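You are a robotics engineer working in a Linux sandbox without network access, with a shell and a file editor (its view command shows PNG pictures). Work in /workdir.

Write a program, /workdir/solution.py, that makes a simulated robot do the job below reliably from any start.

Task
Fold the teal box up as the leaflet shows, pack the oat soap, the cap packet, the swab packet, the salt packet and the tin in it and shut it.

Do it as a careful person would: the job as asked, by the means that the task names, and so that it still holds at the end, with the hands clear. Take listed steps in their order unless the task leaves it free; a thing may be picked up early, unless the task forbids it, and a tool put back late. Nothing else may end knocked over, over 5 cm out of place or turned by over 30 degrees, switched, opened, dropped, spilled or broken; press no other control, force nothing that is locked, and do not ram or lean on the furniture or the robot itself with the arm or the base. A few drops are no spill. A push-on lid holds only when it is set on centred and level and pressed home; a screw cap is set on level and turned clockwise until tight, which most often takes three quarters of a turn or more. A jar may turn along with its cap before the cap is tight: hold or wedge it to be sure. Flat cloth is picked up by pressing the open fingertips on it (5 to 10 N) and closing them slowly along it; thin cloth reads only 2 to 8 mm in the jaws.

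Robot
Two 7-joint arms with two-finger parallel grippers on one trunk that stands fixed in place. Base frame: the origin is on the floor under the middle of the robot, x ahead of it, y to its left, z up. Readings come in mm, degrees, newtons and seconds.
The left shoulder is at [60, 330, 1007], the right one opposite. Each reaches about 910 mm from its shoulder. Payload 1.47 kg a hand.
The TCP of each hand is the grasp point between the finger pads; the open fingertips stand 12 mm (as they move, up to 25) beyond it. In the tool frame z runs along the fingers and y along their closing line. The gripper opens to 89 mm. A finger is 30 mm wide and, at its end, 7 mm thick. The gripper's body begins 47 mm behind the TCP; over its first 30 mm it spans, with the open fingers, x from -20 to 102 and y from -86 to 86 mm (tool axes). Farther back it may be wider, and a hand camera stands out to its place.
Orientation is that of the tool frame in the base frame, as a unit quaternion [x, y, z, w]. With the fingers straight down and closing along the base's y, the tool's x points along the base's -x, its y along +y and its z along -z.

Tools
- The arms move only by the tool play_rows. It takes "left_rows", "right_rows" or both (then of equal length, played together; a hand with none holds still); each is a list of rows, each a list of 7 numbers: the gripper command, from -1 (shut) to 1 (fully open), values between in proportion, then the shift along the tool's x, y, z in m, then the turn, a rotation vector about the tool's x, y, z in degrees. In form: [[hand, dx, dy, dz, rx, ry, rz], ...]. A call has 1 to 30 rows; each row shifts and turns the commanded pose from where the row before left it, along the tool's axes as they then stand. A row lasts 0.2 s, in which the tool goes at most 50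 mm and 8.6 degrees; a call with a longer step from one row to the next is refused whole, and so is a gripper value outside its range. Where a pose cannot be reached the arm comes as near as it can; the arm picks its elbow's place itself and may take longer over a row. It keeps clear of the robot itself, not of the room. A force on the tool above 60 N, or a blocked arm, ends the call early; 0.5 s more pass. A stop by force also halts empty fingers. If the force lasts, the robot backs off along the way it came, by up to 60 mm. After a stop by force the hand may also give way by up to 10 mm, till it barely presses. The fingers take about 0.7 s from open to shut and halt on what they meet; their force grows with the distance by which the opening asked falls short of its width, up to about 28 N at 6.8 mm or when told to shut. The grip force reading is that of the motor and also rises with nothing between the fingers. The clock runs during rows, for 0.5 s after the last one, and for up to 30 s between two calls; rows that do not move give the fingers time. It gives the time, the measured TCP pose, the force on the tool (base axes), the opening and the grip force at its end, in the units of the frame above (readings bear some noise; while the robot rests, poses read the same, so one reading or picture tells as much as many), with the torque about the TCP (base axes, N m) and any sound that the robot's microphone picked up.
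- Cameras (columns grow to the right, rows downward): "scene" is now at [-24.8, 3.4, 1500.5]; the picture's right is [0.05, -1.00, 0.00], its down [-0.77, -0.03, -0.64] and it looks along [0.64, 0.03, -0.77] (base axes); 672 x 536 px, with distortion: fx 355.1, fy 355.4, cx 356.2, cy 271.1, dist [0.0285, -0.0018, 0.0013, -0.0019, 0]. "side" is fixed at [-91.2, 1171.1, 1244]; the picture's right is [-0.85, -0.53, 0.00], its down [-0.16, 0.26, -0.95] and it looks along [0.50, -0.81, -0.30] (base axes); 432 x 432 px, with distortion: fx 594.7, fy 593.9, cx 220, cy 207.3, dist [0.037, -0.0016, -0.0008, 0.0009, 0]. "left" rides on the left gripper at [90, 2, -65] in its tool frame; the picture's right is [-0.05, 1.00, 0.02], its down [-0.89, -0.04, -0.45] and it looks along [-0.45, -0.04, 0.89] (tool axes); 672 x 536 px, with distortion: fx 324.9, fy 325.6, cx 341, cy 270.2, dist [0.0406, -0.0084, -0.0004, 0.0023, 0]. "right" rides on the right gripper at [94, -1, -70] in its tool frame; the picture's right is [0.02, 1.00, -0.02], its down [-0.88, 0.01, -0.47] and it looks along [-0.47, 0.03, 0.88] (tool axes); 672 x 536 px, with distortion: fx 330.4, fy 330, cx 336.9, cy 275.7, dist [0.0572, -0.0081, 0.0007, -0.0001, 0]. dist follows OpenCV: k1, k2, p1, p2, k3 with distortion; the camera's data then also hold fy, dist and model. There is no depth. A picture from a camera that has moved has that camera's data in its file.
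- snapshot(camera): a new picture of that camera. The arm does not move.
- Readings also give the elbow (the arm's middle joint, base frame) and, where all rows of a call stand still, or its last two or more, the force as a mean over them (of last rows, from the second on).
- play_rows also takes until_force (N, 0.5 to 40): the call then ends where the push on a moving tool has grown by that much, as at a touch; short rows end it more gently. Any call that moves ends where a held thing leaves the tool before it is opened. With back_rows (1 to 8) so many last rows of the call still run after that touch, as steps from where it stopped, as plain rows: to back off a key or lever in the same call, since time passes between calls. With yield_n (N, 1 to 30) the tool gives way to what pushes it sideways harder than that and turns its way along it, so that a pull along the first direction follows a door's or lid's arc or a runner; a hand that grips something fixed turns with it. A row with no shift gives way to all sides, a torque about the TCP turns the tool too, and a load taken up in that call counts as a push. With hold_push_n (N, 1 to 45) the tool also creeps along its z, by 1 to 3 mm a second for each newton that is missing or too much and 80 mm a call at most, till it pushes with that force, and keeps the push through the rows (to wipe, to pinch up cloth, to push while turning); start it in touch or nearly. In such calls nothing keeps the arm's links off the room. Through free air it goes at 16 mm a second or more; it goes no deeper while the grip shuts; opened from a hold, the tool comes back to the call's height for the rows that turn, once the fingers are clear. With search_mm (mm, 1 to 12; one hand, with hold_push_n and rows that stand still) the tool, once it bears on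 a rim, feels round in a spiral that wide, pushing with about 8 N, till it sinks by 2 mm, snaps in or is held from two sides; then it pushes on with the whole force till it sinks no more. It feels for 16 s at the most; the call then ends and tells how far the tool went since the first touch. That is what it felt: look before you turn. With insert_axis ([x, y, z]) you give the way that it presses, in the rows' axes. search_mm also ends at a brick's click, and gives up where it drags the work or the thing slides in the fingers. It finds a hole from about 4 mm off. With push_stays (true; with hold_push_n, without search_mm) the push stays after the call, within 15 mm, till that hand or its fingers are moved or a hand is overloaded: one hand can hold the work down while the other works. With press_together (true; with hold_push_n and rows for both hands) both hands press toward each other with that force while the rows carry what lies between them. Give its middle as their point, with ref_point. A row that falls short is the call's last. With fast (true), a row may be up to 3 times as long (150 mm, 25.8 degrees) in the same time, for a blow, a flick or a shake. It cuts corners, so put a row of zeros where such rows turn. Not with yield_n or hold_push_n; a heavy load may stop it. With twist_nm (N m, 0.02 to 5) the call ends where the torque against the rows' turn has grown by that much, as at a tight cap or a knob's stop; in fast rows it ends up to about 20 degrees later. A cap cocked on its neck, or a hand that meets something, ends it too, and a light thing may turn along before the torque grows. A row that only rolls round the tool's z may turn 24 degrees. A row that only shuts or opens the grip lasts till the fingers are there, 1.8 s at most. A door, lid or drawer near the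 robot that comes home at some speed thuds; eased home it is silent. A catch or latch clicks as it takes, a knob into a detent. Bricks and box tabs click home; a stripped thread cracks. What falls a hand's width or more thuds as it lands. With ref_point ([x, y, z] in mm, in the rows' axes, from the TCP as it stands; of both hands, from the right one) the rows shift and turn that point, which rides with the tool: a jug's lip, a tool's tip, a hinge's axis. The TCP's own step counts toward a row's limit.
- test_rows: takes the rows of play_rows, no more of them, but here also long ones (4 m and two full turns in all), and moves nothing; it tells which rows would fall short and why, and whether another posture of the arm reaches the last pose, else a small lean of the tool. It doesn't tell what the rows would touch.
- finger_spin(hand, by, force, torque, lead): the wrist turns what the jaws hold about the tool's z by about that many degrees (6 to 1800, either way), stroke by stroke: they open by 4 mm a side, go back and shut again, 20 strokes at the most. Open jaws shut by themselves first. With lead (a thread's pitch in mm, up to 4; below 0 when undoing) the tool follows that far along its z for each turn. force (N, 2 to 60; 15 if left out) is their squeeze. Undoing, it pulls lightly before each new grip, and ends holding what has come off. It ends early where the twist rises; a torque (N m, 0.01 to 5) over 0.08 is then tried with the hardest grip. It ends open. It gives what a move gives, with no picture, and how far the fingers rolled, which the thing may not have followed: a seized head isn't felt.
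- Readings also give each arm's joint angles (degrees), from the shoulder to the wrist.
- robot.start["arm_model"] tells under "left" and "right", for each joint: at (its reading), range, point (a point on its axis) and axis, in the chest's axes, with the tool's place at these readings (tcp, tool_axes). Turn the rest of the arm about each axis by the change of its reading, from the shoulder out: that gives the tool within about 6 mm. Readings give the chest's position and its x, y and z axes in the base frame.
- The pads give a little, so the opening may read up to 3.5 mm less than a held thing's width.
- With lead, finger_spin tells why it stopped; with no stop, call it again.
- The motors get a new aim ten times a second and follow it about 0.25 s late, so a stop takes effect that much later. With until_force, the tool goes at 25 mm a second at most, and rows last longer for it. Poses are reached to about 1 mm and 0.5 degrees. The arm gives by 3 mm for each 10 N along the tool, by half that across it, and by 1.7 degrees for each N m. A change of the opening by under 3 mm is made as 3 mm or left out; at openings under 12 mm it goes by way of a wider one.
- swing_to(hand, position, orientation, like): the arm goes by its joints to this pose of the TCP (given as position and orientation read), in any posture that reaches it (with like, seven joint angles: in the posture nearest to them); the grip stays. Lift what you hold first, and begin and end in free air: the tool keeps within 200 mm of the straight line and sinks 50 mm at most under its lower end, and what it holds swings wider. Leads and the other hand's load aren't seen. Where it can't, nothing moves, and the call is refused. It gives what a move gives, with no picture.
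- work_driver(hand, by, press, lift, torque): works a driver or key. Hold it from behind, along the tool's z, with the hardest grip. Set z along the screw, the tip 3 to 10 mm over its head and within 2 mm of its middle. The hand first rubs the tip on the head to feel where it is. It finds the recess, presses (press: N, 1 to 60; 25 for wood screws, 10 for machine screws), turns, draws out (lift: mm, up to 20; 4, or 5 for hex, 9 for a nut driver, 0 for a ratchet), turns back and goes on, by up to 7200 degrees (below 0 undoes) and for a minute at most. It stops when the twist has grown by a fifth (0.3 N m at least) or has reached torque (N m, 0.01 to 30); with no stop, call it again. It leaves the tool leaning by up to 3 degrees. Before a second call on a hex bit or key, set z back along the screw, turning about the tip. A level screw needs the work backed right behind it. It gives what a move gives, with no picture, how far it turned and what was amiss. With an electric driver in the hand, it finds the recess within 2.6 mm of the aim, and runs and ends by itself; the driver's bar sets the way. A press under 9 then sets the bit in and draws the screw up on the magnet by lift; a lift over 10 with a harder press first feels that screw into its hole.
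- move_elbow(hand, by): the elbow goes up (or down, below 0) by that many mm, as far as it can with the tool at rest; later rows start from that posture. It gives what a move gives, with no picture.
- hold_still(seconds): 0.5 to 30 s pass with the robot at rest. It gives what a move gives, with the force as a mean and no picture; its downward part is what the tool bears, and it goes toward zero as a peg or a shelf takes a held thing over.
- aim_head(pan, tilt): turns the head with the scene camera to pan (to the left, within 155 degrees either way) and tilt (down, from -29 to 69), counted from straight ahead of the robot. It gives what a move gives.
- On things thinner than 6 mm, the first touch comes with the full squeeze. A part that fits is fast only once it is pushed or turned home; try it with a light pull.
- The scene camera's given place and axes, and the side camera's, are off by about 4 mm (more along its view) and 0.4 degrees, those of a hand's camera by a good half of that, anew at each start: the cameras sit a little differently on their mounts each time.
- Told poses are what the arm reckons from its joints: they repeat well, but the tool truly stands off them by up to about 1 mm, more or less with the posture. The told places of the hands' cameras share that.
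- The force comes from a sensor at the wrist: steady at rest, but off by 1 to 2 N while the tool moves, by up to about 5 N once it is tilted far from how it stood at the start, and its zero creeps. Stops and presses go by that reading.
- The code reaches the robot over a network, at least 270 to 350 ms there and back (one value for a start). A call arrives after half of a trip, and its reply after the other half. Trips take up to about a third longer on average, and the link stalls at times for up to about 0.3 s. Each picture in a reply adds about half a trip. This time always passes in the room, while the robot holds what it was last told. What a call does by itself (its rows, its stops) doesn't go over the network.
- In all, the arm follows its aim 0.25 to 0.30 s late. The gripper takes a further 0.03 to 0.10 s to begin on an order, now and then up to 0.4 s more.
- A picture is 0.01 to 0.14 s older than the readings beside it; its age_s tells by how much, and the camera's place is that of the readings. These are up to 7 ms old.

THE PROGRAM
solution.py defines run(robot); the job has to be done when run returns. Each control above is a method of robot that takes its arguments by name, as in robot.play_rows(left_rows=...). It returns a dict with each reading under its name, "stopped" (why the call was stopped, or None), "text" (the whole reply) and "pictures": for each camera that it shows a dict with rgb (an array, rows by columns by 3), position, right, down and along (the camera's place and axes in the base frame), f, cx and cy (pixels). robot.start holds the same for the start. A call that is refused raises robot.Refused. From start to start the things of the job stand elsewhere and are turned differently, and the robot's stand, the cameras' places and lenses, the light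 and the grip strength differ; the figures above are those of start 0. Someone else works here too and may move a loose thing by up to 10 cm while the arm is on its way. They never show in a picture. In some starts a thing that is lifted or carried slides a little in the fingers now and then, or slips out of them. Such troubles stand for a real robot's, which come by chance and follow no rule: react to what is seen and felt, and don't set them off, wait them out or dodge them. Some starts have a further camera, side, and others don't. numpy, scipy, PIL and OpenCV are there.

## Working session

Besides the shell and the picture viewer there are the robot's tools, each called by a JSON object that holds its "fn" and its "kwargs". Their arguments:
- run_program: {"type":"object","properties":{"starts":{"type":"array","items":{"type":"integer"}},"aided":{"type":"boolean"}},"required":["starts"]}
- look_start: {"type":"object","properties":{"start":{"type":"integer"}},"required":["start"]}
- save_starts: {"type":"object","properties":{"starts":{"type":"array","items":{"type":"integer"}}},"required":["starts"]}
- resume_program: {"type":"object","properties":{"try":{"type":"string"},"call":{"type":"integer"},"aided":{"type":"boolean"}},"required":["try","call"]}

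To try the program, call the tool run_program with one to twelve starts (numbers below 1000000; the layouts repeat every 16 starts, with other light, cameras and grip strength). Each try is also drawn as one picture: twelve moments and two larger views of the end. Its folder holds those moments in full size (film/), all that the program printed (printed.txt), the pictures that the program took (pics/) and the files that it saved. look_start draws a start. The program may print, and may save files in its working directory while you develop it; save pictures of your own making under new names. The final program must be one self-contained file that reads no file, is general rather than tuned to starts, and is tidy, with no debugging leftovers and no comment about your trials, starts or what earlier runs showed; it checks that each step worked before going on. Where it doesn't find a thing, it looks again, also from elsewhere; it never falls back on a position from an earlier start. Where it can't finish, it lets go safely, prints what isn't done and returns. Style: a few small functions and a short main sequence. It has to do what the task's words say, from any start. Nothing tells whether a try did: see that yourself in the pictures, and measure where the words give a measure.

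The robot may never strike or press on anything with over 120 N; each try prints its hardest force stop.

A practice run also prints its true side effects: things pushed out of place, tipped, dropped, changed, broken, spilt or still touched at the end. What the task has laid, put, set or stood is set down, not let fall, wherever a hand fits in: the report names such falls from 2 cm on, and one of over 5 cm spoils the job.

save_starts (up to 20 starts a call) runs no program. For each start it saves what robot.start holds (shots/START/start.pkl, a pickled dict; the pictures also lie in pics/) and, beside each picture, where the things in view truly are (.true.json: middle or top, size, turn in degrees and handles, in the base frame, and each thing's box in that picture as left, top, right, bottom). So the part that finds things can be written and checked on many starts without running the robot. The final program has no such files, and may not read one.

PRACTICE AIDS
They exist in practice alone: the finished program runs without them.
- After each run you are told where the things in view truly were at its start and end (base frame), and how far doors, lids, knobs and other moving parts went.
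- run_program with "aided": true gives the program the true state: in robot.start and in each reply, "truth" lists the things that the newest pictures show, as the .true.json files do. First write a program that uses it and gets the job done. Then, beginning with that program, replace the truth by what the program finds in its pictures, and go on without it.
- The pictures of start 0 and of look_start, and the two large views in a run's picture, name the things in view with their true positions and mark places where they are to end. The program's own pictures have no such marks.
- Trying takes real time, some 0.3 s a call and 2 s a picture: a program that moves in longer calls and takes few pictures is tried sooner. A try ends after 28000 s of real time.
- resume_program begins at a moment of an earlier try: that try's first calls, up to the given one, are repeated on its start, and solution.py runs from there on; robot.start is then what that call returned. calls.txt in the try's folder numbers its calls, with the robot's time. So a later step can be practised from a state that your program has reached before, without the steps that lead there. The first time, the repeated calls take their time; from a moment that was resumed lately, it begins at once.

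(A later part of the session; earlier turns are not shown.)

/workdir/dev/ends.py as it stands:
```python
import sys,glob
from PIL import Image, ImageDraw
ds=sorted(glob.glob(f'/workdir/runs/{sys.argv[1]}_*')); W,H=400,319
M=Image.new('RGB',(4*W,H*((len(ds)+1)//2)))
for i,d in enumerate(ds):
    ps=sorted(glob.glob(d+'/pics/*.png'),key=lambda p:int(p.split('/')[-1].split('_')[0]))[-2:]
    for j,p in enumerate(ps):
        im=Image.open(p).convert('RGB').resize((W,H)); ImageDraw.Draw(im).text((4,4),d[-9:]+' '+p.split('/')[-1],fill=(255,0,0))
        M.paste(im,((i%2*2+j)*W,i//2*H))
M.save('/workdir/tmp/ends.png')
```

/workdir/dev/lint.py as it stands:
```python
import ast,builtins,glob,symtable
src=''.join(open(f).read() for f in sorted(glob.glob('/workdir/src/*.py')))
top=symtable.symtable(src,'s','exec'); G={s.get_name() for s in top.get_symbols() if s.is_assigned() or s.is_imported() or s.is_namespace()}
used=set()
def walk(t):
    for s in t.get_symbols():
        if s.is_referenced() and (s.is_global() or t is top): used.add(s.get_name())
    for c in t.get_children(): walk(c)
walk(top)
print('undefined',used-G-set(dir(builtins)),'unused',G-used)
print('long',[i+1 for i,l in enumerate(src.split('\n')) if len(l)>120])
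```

View /workdir/tmp/a.png

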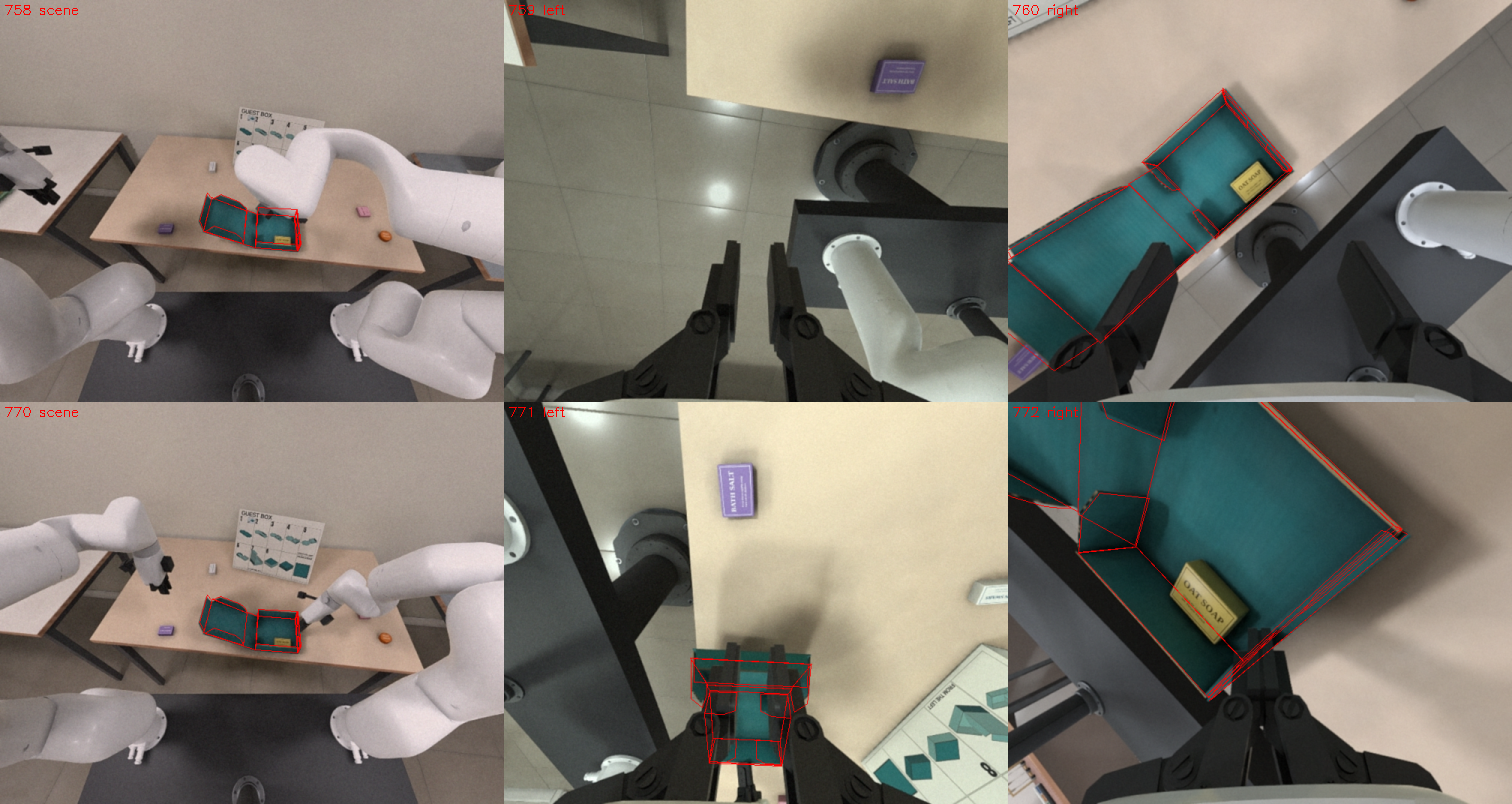

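{"fn": "run_program", "kwargs": {"starts": [5062,5063,5064,5065,5066,5067,5068,5069]}}

```text
start 5062: the program ran to its end; ended at 1710 s after 875 calls; force stops 0; side effects: none; picture: runs/136_start5062/film.png
truly, at the start (base frame, mm): teal box middle [436.0, 95.0, 739.0], turned 148.0 degrees; oat soap middle [443.0, 344.0, 748.0], turned 109.0 degrees; teal box inside top [435.0, 94.0, 740.0], turned 148.0 degrees; cap packet middle [556.0, 359.0, 747.0], turned -136.0 degrees; swab packet middle [576.0, -490.0, 747.0], turned 170.0 degrees; salt packet middle [702.0, -255.0, 748.0], turned 19.0 degrees; tin middle [408.0, -312.0, 748.0], turned 176.0 degrees; teal box left lid wing middle [402.0, -153.0, 739.0], turned to 0.0 degrees (shut 90.0, open 0.0); teal box left back ear middle [470.0, -59.0, 739.0], turned to 0.0 degrees (shut 90.0, open 0.0); teal box lid flap middle [262.0, -186.0, 739.0], turned to 0.0 degrees (shut 90.0, open 0.0); teal box lid middle [318.0, -96.0, 739.0], turned to -0.0 degrees (shut 90.0, open 0.0); teal box front wall middle [496.0, 192.0, 739.0], turned to -0.0 degrees (shut 90.0, open 0.0); teal box right front ear middle [402.0, 250.0, 739.0], turned to -0.0 degrees (shut 90.0, open 0.0); teal box right side middle [342.0, 153.0, 739.0], turned to -0.0 degrees (shut 90.0, open 0.0); teal box wall top middle [511.0, 217.0, 739.0], turned to -0.0 degrees (shut 90.0, open 0.0); teal box inner wall middle [527.0, 242.0, 739.0], turned to -0.0 degrees (shut 90.0, open 0.0)
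truly, at the end (base frame, mm): teal box middle [397.0, 113.0, 739.0], turned 179.0 degrees; oat soap middle [351.0, 139.0, 750.0], turned 88.0 degrees; teal box inside top [397.0, 112.0, 740.0], turned 179.0 degrees; cap packet middle [362.0, 68.0, 749.0], turned -92.0 degrees; swab packet middle [440.0, 140.0, 749.0], turned 89.0 degrees; salt packet middle [397.0, 140.0, 750.0], turned 88.0 degrees; tin middle [431.0, 63.0, 750.0], turned -57.0 degrees
truly, parts that move: teal box left lid wing turns from 90 (shut) to 0 (open) degrees: 0 at the start, 0 to 163.3 on the way, 95.4 at the end; teal box left back ear turns from 90 (shut) to 0 (open) degrees: 0 at the start, -39.5 to 157.9 on the way, 89.6 at the end; teal box lid flap turns from 90 (shut) to 0 (open) degrees: 0 at the start, 0 to 102.8 on the way, 87.2 at the end; teal box lid turns from 90 (shut) to 0 (open) degrees: -0 at the start, -1.5 to 92.9 on the way, 92.9 at the end; teal box front wall turns from 90 (shut) to 0 (open) degrees: -0 at the start, -0 to 91.1 on the way, 89.5 at the end; teal box right front ear turns from 90 (shut) to 0 (open) degrees: -0 at the start, -51.1 to 162.9 on the way, 89.6 at the end; teal box right side turns from 90 (shut) to 0 (open) degrees: -0 at the start, -0 to 155.4 on the way, 90.9 at the end; teal box wall top turns from 90 (shut) to 0 (open) degrees: -0 at the start, -0.2 to 100.1 on the way, 87.2 at the end
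A step went wrong: stopped in row 30 (right hand): the held thing left the tool; the commanded pose is now the measured one.
A step went wrong: stopped in row 9 (right hand): the held thing left the tool; the commanded pose is now the measured one.
A step went wrong: stopped in row 16 (right hand): the held thing left the tool; the commanded pose is now the measured one.
The box is folded, packed and shut.

start 5063: the program ran to its end; ended at 1607 s after 752 calls; force stops 0; side effects: none; picture: runs/136_start5063/film.png
truly, at the start (base frame, mm): teal box middle [589.0, 94.0, 738.0], turned -5.0 degrees; oat soap middle [426.0, 431.0, 747.0], turned 139.0 degrees; teal box inside top [589.0, 95.0, 739.0], turned -5.0 degrees; cap packet middle [753.0, 486.0, 746.0], turned 140.0 degrees; swab packet middle [857.0, -94.0, 745.0], turned 34.0 degrees; salt packet middle [691.0, -251.0, 747.0], turned -17.0 degrees; tin middle [517.0, -165.0, 747.0], turned -168.0 degrees; teal box left lid wing middle [506.0, 330.0, 738.0], turned to 0.0 degrees (shut 90.0, open 0.0); teal box left back ear middle [488.0, 216.0, 738.0], turned to 0.0 degrees (shut 90.0, open 0.0); teal box lid middle [607.0, 318.0, 738.0], turned to 0.0 degrees (shut 90.0, open 0.0); teal box back wall middle [598.0, 208.0, 738.0], turned to -0.0 degrees (shut 90.0, open 0.0); teal box left front ear middle [469.0, -11.0, 738.0], turned to -0.0 degrees (shut 90.0, open 0.0); teal box left side middle [478.0, 103.0, 738.0], turned to -0.0 degrees (shut 90.0, open 0.0); teal box lid flap middle [616.0, 424.0, 738.0], turned to 0.0 degrees (shut 90.0, open 0.0); teal box inner wall middle [574.0, -78.0, 738.0], turned to -0.0 degrees (shut 90.0, open 0.0); teal box wall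 top middle [577.0, -49.0, 738.0], turned to -0.0 degrees (shut 90.0, open 0.0)
truly, at the end (base frame, mm): teal box middle [488.0, -117.0, 738.0], turned 4.0 degrees; oat soap middle [440.0, -144.0, 749.0], turned 93.0 degrees; teal box inside top [488.0, -116.0, 739.0], turned 4.0 degrees; cap packet middle [449.0, -70.0, 748.0], turned 4.0 degrees; swab packet middle [527.0, -140.0, 747.0], turned -86.0 degrees; salt packet middle [486.0, -141.0, 749.0], turned -86.0 degrees; tin middle [518.0, -66.0, 749.0], turned 147.0 degrees
truly, parts that move: teal box left lid wing turns from 90 (shut) to 0 (open) degrees: 0 at the start, 0 to 160.8 on the way, 94.2 at the end; teal box left back ear turns from 90 (shut) to 0 (open) degrees: 0 at the start, -37.9 to 155.7 on the way, 89.5 at the end; teal box lid turns from 90 (shut) to 0 (open) degrees: 0 at the start, -1.4 to 92.7 on the way, 92.7 at the end; teal box back wall turns from 90 (shut) to 0 (open) degrees: -0 at the start, -0.2 to 90.5 on the way, 88.6 at the end; teal box left front ear turns from 90 (shut) to 0 (open) degrees: -0 at the start, -37.9 to 159.8 on the way, 89.6 at the end; teal box left side turns from 90 (shut) to 0 (open) degrees: -0 at the start, -0 to 152.4 on the way, 89.8 at the end; teal box lid flap turns from 90 (shut) to 0 (open) degrees: 0 at the start, 0 to 104.2 on the way, 87.3 at the end; teal box inner wall turns from 90 (shut) to 0 (open) degrees: -0 at the start, -0 to 106.6 on the way, 91.7 at the end
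A step went wrong: stopped in row 30 (left hand): the held thing left the tool; the commanded pose is now the measured one.
The box is folded, packed and shut.

start 5064: the program ran to its end; ended at 1531 s after 729 calls; force stops 1, the hardest at 60 N; side effects: none; picture: runs/136_start5064/film.png
truly, at the start (base frame, mm): teal box middle [576.0, -74.0, 738.0], turned 16.0 degrees; oat soap middle [600.0, -467.0, 747.0], turned -50.0 degrees; teal box inside top [576.0, -73.0, 739.0], turned 16.0 degrees; cap packet middle [456.0, -390.0, 746.0], turned -156.0 degrees; swab packet middle [830.0, 393.0, 746.0], turned 108.0 degrees; salt packet middle [698.0, -293.0, 747.0], turned 106.0 degrees; tin middle [624.0, 461.0, 747.0], turned -101.0 degrees; teal box left front ear middle [501.0, -214.0, 738.0], turned to -0.0 degrees (shut 90.0, open 0.0); teal box left side middle [470.0, -104.0, 738.0], turned to -0.0 degrees (shut 90.0, open 0.0); teal box front wall middle [607.0, -184.0, 738.0], turned to -0.0 degrees (shut 90.0, open 0.0); teal box wall top middle [615.0, -212.0, 738.0], turned to -0.0 degrees (shut 90.0, open 0.0); teal box inner wall middle [623.0, -240.0, 738.0], turned to -0.0 degrees (shut 90.0, open 0.0); teal box left back ear middle [439.0, 5.0, 738.0], turned to 0.0 degrees (shut 90.0, open 0.0); teal box left lid wing middle [416.0, 118.0, 738.0], turned to 0.0 degrees (shut 90.0, open 0.0); teal box lid middle [514.0, 142.0, 738.0], turned to 0.0 degrees (shut 90.0, open 0.0); teal box back wall middle [545.0, 36.0, 738.0], turned to -0.0 degrees (shut 90.0, open 0.0)
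truly, at the end (base frame, mm): teal box middle [482.0, -121.0, 738.0], turned 0.0 degrees; oat soap middle [434.0, -145.0, 749.0], turned -89.0 degrees; teal box inside top [482.0, -120.0, 739.0], turned 0.0 degrees; cap packet middle [447.0, -75.0, 748.0], turned 180.0 degrees; swab packet middle [524.0, -150.0, 748.0], turned -90.0 degrees; salt packet middle [480.0, -149.0, 749.0], turned 90.0 degrees; tin middle [516.0, -77.0, 749.0], turned 154.0 degrees
truly, parts that move: teal box left front ear turns from 90 (shut) to 0 (open) degrees: -0 at the start, -42.1 to 159.1 on the way, 89.6 at the end; teal box left side turns from 90 (shut) to 0 (open) degrees: -0 at the start, -0 to 153.3 on the way, 89.8 at the end; teal box front wall turns from 90 (shut) to 0 (open) degrees: -0 at the start, -0 to 90.8 on the way, 89.5 at the end; teal box wall top turns from 90 (shut) to 0 (open) degrees: -0 at the start, -0.2 to 99.3 on the way, 87.4 at the end; teal box inner wall turns from 90 (shut) to 0 (open) degrees: -0 at the start, -0 to 105 on the way, 91.8 at the end; teal box left back ear turns from 90 (shut) to 0 (open) degrees: 0 at the start, -42 to 166.2 on the way, 95.2 at the end; teal box left lid wing turns from 90 (shut) to 0 (open) degrees: 0 at the start, 0 to 162.4 on the way, 95 at the end; teal box lid turns from 90 (shut) to 0 (open) degrees: 0 at the start, -3.5 to 92.4 on the way, 92.4 at the end
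A step went wrong: stopped in row 2 (right hand): the force on the tool passed its limit at 60 N (the readings are from after the stop); the commanded pose is now the measured one.
The box is folded, packed and shut.

start 5065: the program ran to its end; ended at 1661 s after 813 calls; force stops 0; side effects: none; picture: runs/136_start5065/film.png
truly, at the start (base frame, mm): teal box middle [449.0, -39.0, 751.0], turned -33.0 degrees; oat soap middle [455.0, 338.0, 760.0], turned -133.0 degrees; teal box inside top [450.0, -38.0, 752.0], turned -33.0 degrees; cap packet middle [406.0, -273.0, 759.0], turned 86.0 degrees; swab packet middle [621.0, -317.0, 759.0], turned -74.0 degrees; salt packet middle [375.0, 253.0, 760.0], turned 125.0 degrees; tin middle [541.0, -389.0, 759.0], turned 123.0 degrees; teal box right front ear middle [479.0, -195.0, 751.0], turned to -0.0 degrees (shut 90.0, open 0.0); teal box inner wall middle [355.0, -183.0, 751.0], turned to -0.0 degrees (shut 90.0, open 0.0); teal box wall top middle [371.0, -159.0, 751.0], turned to -0.0 degrees (shut 90.0, open 0.0); teal box front wall middle [387.0, -135.0, 751.0], turned to -0.0 degrees (shut 90.0, open 0.0); teal box left back ear middle [419.0, 116.0, 751.0], turned to 0.0 degrees (shut 90.0, open 0.0); teal box right side middle [542.0, -100.0, 751.0], turned to -0.0 degrees (shut 90.0, open 0.0); teal box left side middle [357.0, 22.0, 751.0], turned to -0.0 degrees (shut 90.0, open 0.0); teal box back wall middle [512.0, 56.0, 751.0], turned to -0.0 degrees (shut 90.0, open 0.0); teal box left lid wing middle [490.0, 208.0, 751.0], turned to 0.0 degrees (shut 90.0, open 0.0)
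truly, at the end (base frame, mm): teal box middle [425.0, -125.0, 751.0], turned -1.0 degrees; oat soap middle [374.0, -148.0, 762.0], turned 89.0 degrees; teal box inside top [425.0, -124.0, 752.0], turned -1.0 degrees; cap packet middle [391.0, -76.0, 761.0], turned 89.0 degrees; swab packet middle [466.0, -146.0, 761.0], turned -91.0 degrees; salt packet middle [422.0, -151.0, 762.0], turned 90.0 degrees; tin middle [460.0, -75.0, 761.0], turned 108.0 degrees
truly, parts that move: teal box right front ear turns from 90 (shut) to 0 (open) degrees: -0 at the start, -28.1 to 161.9 on the way, 89.6 at the end; teal box inner wall turns from 90 (shut) to 0 (open) degrees: -0 at the start, -0 to 105.7 on the way, 89.9 at the end; teal box wall top turns from 90 (shut) to 0 (open) degrees: -0 at the start, -0.3 to 101.3 on the way, 89.4 at the end; teal box front wall turns from 90 (shut) to 0 (open) degrees: -0 at the start, -0 to 90.8 on the way, 89.5 at the end; teal box left back ear turns from 90 (shut) to 0 (open) degrees: 0 at the start, -38 to 160.8 on the way, 91.8 at the end; teal box right side turns from 90 (shut) to 0 (open) degrees: -0 at the start, -0 to 150.4 on the way, 89.4 at the end; teal box left side turns from 90 (shut) to 0 (open) degrees: -0 at the start, -0 to 152.4 on the way, 89.9 at the end; teal box back wall turns from 90 (shut) to 0 (open) degrees: -0 at the start, -0.4 to 90.6 on the way, 88 at the end
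The box is folded, packed and shut.

start 5066: the program ran to its end; ended at 1612 s after 752 calls; force stops 0; side effects: none; picture: runs/136_start5066/film.png
truly, at the start (base frame, mm): teal box middle [622.0, -184.0, 745.0], turned 43.0 degrees; oat soap middle [512.0, -521.0, 754.0], turned 0.0 degrees; teal box inside top [621.0, -183.0, 746.0], turned 43.0 degrees; cap packet middle [481.0, -383.0, 753.0], turned -131.0 degrees; swab packet middle [717.0, 244.0, 754.0], turned -178.0 degrees; salt packet middle [537.0, -452.0, 755.0], turned -37.0 degrees; tin middle [617.0, 216.0, 754.0], turned 167.0 degrees; teal box right lid wing middle [541.0, 53.0, 745.0], turned to 0.0 degrees (shut 90.0, open 0.0); teal box right back ear middle [626.0, -26.0, 745.0], turned to 0.0 degrees (shut 90.0, open 0.0); teal box lid middle [469.0, -19.0, 745.0], turned to -0.0 degrees (shut 90.0, open 0.0); teal box back wall middle [544.0, -100.0, 745.0], turned to -0.0 degrees (shut 90.0, open 0.0); teal box lid flap middle [397.0, 59.0, 745.0], turned to -0.0 degrees (shut 90.0, open 0.0); teal box right side middle [703.0, -108.0, 745.0], turned to -0.0 degrees (shut 90.0, open 0.0); teal box left lid wing middle [392.0, -85.0, 745.0], turned to 0.0 degrees (shut 90.0, open 0.0); teal box left back ear middle [464.0, -175.0, 745.0], turned to 0.0 degrees (shut 90.0, open 0.0); teal box left front ear middle [619.0, -342.0, 745.0], turned to -0.0 degrees (shut 90.0, open 0.0)
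truly, at the end (base frame, mm): teal box middle [551.0, -127.0, 745.0], turned -9.0 degrees; oat soap middle [500.0, -144.0, 756.0], turned 81.0 degrees; teal box inside top [551.0, -126.0, 746.0], turned -9.0 degrees; cap packet middle [525.0, -74.0, 755.0], turned 171.0 degrees; swab packet middle [587.0, -161.0, 756.0], turned 81.0 degrees; salt packet middle [541.0, -153.0, 757.0], turned -98.0 degrees; tin middle [592.0, -88.0, 756.0], turned 53.0 degrees
truly, parts that move: teal box right lid wing turns from 90 (shut) to 0 (open) degrees: 0 at the start, 0 to 164.5 on the way, 96.3 at the end; teal box right back ear turns from 90 (shut) to 0 (open) degrees: 0 at the start, -27.7 to 154.2 on the way, 89.5 at the end; teal box lid turns from 90 (shut) to 0 (open) degrees: -0 at the start, -1.5 to 94 on the way, 94 at the end; teal box back wall turns from 90 (shut) to 0 (open) degrees: -0 at the start, -0 to 90.5 on the way, 87.9 at the end; teal box lid flap turns from 90 (shut) to 0 (open) degrees: -0 at the start, -0 to 104.4 on the way, 85.8 at the end; teal box right side turns from 90 (shut) to 0 (open) degrees: -0 at the start, -0 to 150.2 on the way, 89.5 at the end; teal box left lid wing turns from 90 (shut) to 0 (open) degrees: 0 at the start, 0 to 164.7 on the way, 95.9 at the end; teal box left back ear turns from 90 (shut) to 0 (open) degrees: 0 at the start, -35.7 to 156.4 on the way, 89.5 at the end
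A step went wrong: the salt packet has moved.
The box is folded, packed and shut.

start 5067: the program ran to its end; ended at 1516 s after 764 calls; force stops 0; side effects: none; picture: runs/136_start5067/film.png
truly, at the start (base frame, mm): teal box middle [623.0, -165.0, 747.0], turned -11.0 degrees; oat soap middle [715.0, -483.0, 757.0], turned 41.0 degrees; teal box inside top [623.0, -164.0, 748.0], turned -11.0 degrees; cap packet middle [649.0, 335.0, 755.0], turned 110.0 degrees; swab packet middle [434.0, -415.0, 755.0], turned 84.0 degrees; salt packet middle [518.0, 259.0, 756.0], turned -10.0 degrees; tin middle [492.0, -392.0, 755.0], turned 41.0 degrees; teal box left front ear middle [493.0, -255.0, 747.0], turned to -0.0 degrees (shut 90.0, open 0.0); teal box inner wall middle [589.0, -334.0, 747.0], turned to -0.0 degrees (shut 90.0, open 0.0); teal box wall top middle [595.0, -306.0, 747.0], turned to -0.0 degrees (shut 90.0, open 0.0); teal box left lid wing middle [569.0, 79.0, 747.0], turned to 0.0 degrees (shut 90.0, open 0.0); teal box front wall middle [601.0, -277.0, 747.0], turned to -0.0 degrees (shut 90.0, open 0.0); teal box left back ear middle [537.0, -32.0, 747.0], turned to 0.0 degrees (shut 90.0, open 0.0); teal box left side middle [515.0, -143.0, 747.0], turned to -0.0 degrees (shut 90.0, open 0.0); teal box lid middle [667.0, 55.0, 747.0], turned to 0.0 degrees (shut 90.0, open 0.0); teal box right front ear middle [709.0, -298.0, 747.0], turned to -0.0 degrees (shut 90.0, open 0.0)
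truly, at the end (base frame, mm): teal box middle [539.0, -118.0, 747.0], turned -6.0 degrees; oat soap middle [488.0, -138.0, 759.0], turned 84.0 degrees; teal box inside top [540.0, -117.0, 748.0], turned -6.0 degrees; cap packet middle [510.0, -67.0, 757.0], turned -6.0 degrees; swab packet middle [576.0, -152.0, 757.0], turned 84.0 degrees; salt packet middle [531.0, -142.0, 758.0], turned -96.0 degrees; tin middle [580.0, -72.0, 757.0], turned -34.0 degrees
truly, parts that move: teal box left front ear turns from 90 (shut) to 0 (open) degrees: -0 at the start, -35.1 to 156.3 on the way, 89.6 at the end; teal box inner wall turns from 90 (shut) to 0 (open) degrees: -0 at the start, -0 to 104.6 on the way, 91 at the end; teal box wall top turns from 90 (shut) to 0 (open) degrees: -0 at the start, -0.3 to 99.2 on the way, 88.2 at the end; teal box left lid wing turns from 90 (shut) to 0 (open) degrees: 0 at the start, 0 to 162.9 on the way, 95.4 at the end; teal box front wall turns from 90 (shut) to 0 (open) degrees: -0 at the start, -0 to 90.9 on the way, 89.5 at the end; teal box left back ear turns from 90 (shut) to 0 (open) degrees: 0 at the start, -35 to 165.8 on the way, 93.1 at the end; teal box left side turns from 90 (shut) to 0 (open) degrees: -0 at the start, -0 to 151.8 on the way, 89.5 at the end; teal box lid turns from 90 (shut) to 0 (open) degrees: 0 at the start, -1.5 to 92.8 on the way, 92.8 at the end
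A step went wrong: stopped in row 10 (right hand): the held thing left the tool; the commanded pose is now the measured one.
A step went wrong: stopped in row 13 (right hand): the held thing left the tool; the commanded pose is now the measured one.
The box is folded, packed and shut.

start 5068: the program ran to its end; ended at 1572 s after 730 calls; force stops 0; side effects: none; picture: runs/136_start5068/film.png
truly, at the start (base frame, mm): teal box middle [436.0, -2.0, 747.0], turned 2.0 degrees; oat soap middle [665.0, -271.0, 756.0], turned 60.0 degrees; teal box inside top [436.0, -1.0, 748.0], turned 2.0 degrees; cap packet middle [547.0, 392.0, 755.0], turned 48.0 degrees; swab packet middle [532.0, -316.0, 755.0], turned 29.0 degrees; salt packet middle [751.0, -38.0, 755.0], turned 144.0 degrees; tin middle [474.0, 375.0, 755.0], turned 161.0 degrees; teal box wall top middle [440.0, -146.0, 747.0], turned to -0.0 degrees (shut 90.0, open 0.0); teal box front wall middle [439.0, -116.0, 747.0], turned to -0.0 degrees (shut 90.0, open 0.0); teal box inner wall middle [440.0, -175.0, 747.0], turned to -0.0 degrees (shut 90.0, open 0.0); teal box right front ear middle [549.0, -113.0, 747.0], turned to -0.0 degrees (shut 90.0, open 0.0); teal box left front ear middle [329.0, -119.0, 747.0], turned to -0.0 degrees (shut 90.0, open 0.0); teal box right side middle [546.0, 1.0, 747.0], turned to -0.0 degrees (shut 90.0, open 0.0); teal box left side middle [325.0, -5.0, 747.0], turned to -0.0 degrees (shut 90.0, open 0.0); teal box lid middle [430.0, 222.0, 747.0], turned to 0.0 degrees (shut 90.0, open 0.0); teal box left lid wing middle [328.0, 224.0, 747.0], turned to 0.0 degrees (shut 90.0, open 0.0)
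truly, at the end (base frame, mm): teal box middle [440.0, -121.0, 747.0], turned 4.0 degrees; oat soap middle [394.0, -148.0, 758.0], turned 94.0 degrees; teal box inside top [440.0, -120.0, 748.0], turned 4.0 degrees; cap packet middle [403.0, -77.0, 757.0], turned -86.0 degrees; swab packet middle [482.0, -145.0, 757.0], turned 94.0 degrees; salt packet middle [440.0, -150.0, 757.0], turned 94.0 degrees; tin middle [471.0, -72.0, 757.0], turned -9.0 degrees
truly, parts that move: teal box wall top turns from 90 (shut) to 0 (open) degrees: -0 at the start, -0.1 to 98 on the way, 88.9 at the end; teal box front wall turns from 90 (shut) to 0 (open) degrees: -0 at the start, -0 to 90.7 on the way, 89.5 at the end; teal box inner wall turns from 90 (shut) to 0 (open) degrees: -0 at the start, -0 to 104.1 on the way, 90.3 at the end; teal box right front ear turns from 90 (shut) to 0 (open) degrees: -0 at the start, -31.8 to 160.2 on the way, 89.6 at the end; teal box left front ear turns from 90 (shut) to 0 (open) degrees: -0 at the start, -57.7 to 158.9 on the way, 89.6 at the end; teal box right side turns from 90 (shut) to 0 (open) degrees: -0 at the start, -0 to 151.2 on the way, 89.5 at the end; teal box left side turns from 90 (shut) to 0 (open) degrees: -0 at the start, -0 to 157.2 on the way, 91.1 at the end; teal box lid turns from 90 (shut) to 0 (open) degrees: 0 at the start, -1.5 to 93.7 on the way, 93.7 at the end
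The box is folded, packed and shut.

start 5069: the program ran to its end; ended at 1484 s after 732 calls; force stops 0; side effects: none; picture: runs/136_start5069/film.png
truly, at the start (base frame, mm): teal box middle [440.0, 8.0, 739.0], turned 14.0 degrees; oat soap middle [486.0, -340.0, 748.0], turned -137.0 degrees; teal box inside top [440.0, 9.0, 740.0], turned 14.0 degrees; cap packet middle [366.0, -318.0, 747.0], turned -11.0 degrees; swab packet middle [604.0, -259.0, 746.0], turned 96.0 degrees; salt packet middle [518.0, 385.0, 748.0], turned -41.0 degrees; tin middle [381.0, 299.0, 750.0], turned 75.0 degrees; teal box back wall middle [412.0, 119.0, 739.0], turned to -0.0 degrees (shut 90.0, open 0.0); teal box right back ear middle [519.0, 145.0, 739.0], turned to 0.0 degrees (shut 90.0, open 0.0); teal box inner wall middle [484.0, -159.0, 739.0], turned to -0.0 degrees (shut 90.0, open 0.0); teal box wall top middle [476.0, -131.0, 739.0], turned to -0.0 degrees (shut 90.0, open 0.0); teal box lid middle [384.0, 226.0, 739.0], turned to -0.0 degrees (shut 90.0, open 0.0); teal box left front ear middle [362.0, -130.0, 739.0], turned to -0.0 degrees (shut 90.0, open 0.0); teal box front wall middle [469.0, -103.0, 739.0], turned to -0.0 degrees (shut 90.0, open 0.0); teal box right lid wing middle [482.0, 255.0, 739.0], turned to 0.0 degrees (shut 90.0, open 0.0); teal box right side middle [548.0, 36.0, 739.0], turned to -0.0 degrees (shut 90.0, open 0.0)
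truly, at the end (base frame, mm): teal box middle [391.0, -122.0, 739.0], turned -1.0 degrees; oat soap middle [341.0, -145.0, 750.0], turned -92.0 degrees; teal box inside top [391.0, -121.0, 740.0], turned -1.0 degrees; cap packet middle [357.0, -69.0, 749.0], turned -92.0 degrees; swab packet middle [433.0, -146.0, 748.0], turned 88.0 degrees; salt packet middle [389.0, -145.0, 750.0], turned -91.0 degrees; tin middle [424.0, -75.0, 750.0], turned -110.0 degrees
truly, parts that move: teal box back wall turns from 90 (shut) to 0 (open) degrees: -0 at the start, -0.2 to 90.6 on the way, 87.8 at the end; teal box right back ear turns from 90 (shut) to 0 (open) degrees: 0 at the start, -27.7 to 159 on the way, 89.6 at the end; teal box inner wall turns from 90 (shut) to 0 (open) degrees: -0 at the start, -0 to 105.1 on the way, 89.6 at the end; teal box wall top turns from 90 (shut) to 0 (open) degrees: -0 at the start, -0.2 to 100 on the way, 89.7 at the end; teal box lid turns from 90 (shut) to 0 (open) degrees: -0 at the start, -1.5 to 93.2 on the way, 93.2 at the end; teal box left front ear turns from 90 (shut) to 0 (open) degrees: -0 at the start, -45.3 to 161.2 on the way, 89.6 at the end; teal box front wall turns from 90 (shut) to 0 (open) degrees: -0 at the start, -0 to 90.9 on the way, 89.5 at the end; teal box right lid wing turns from 90 (shut) to 0 (open) degrees: 0 at the start, 0 to 161.3 on the way, 93.8 at the end
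The box is folded, packed and shut.
```

```bash
cd /workdir; python3 dev/ends.py 136; md5sum solution.py runs/13[46]_start*/solution.py | cut -c1-32 | sort | uniq -c; python3 dev/lint.py; grep -nE "open\(|truth|pickle|imread|imwrite" solution.py; cat runs/13[46]_start*/printed.txt | sed 's/stopped in row [0-9]* ([a-z ]*): //' | cut -c1-80 | sort | uniq -c; grep -l "left the tool" runs/13[46]_start*/printed.txt | wc -l
```

```text
     17 c3ab4258b67995ea005e61eaa89f5572
undefined set() unused {'run', 'mirrored'}
long []
      1 A step went wrong: the force on the tool passed its limit at 60 N (the readings 
      9 A step went wrong: the held thing left the tool; the commanded pose is now the m
      1 A step went wrong: the salt packet has moved.
      1 A step went wrong: the swab packet has moved.
     16 The box is folded, packed and shut.
6
```

View /workdir/tmp/ends.png

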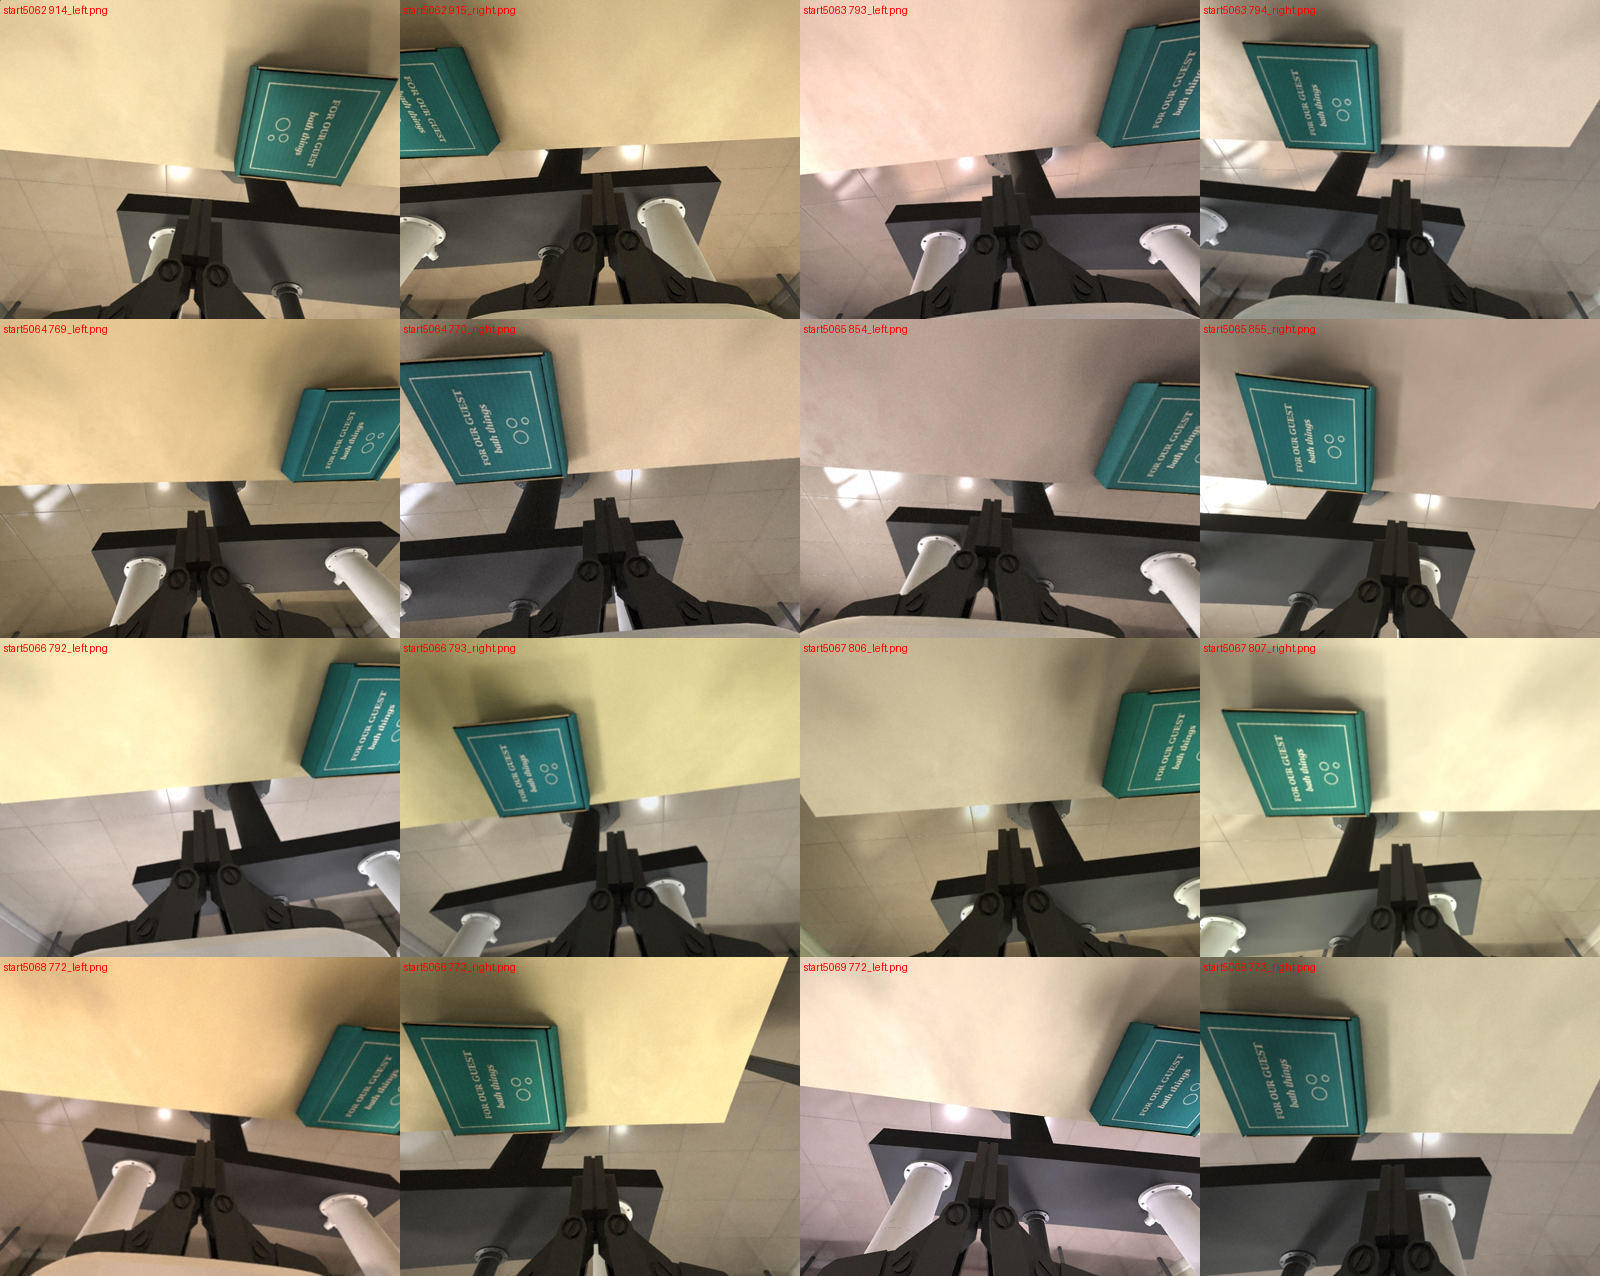

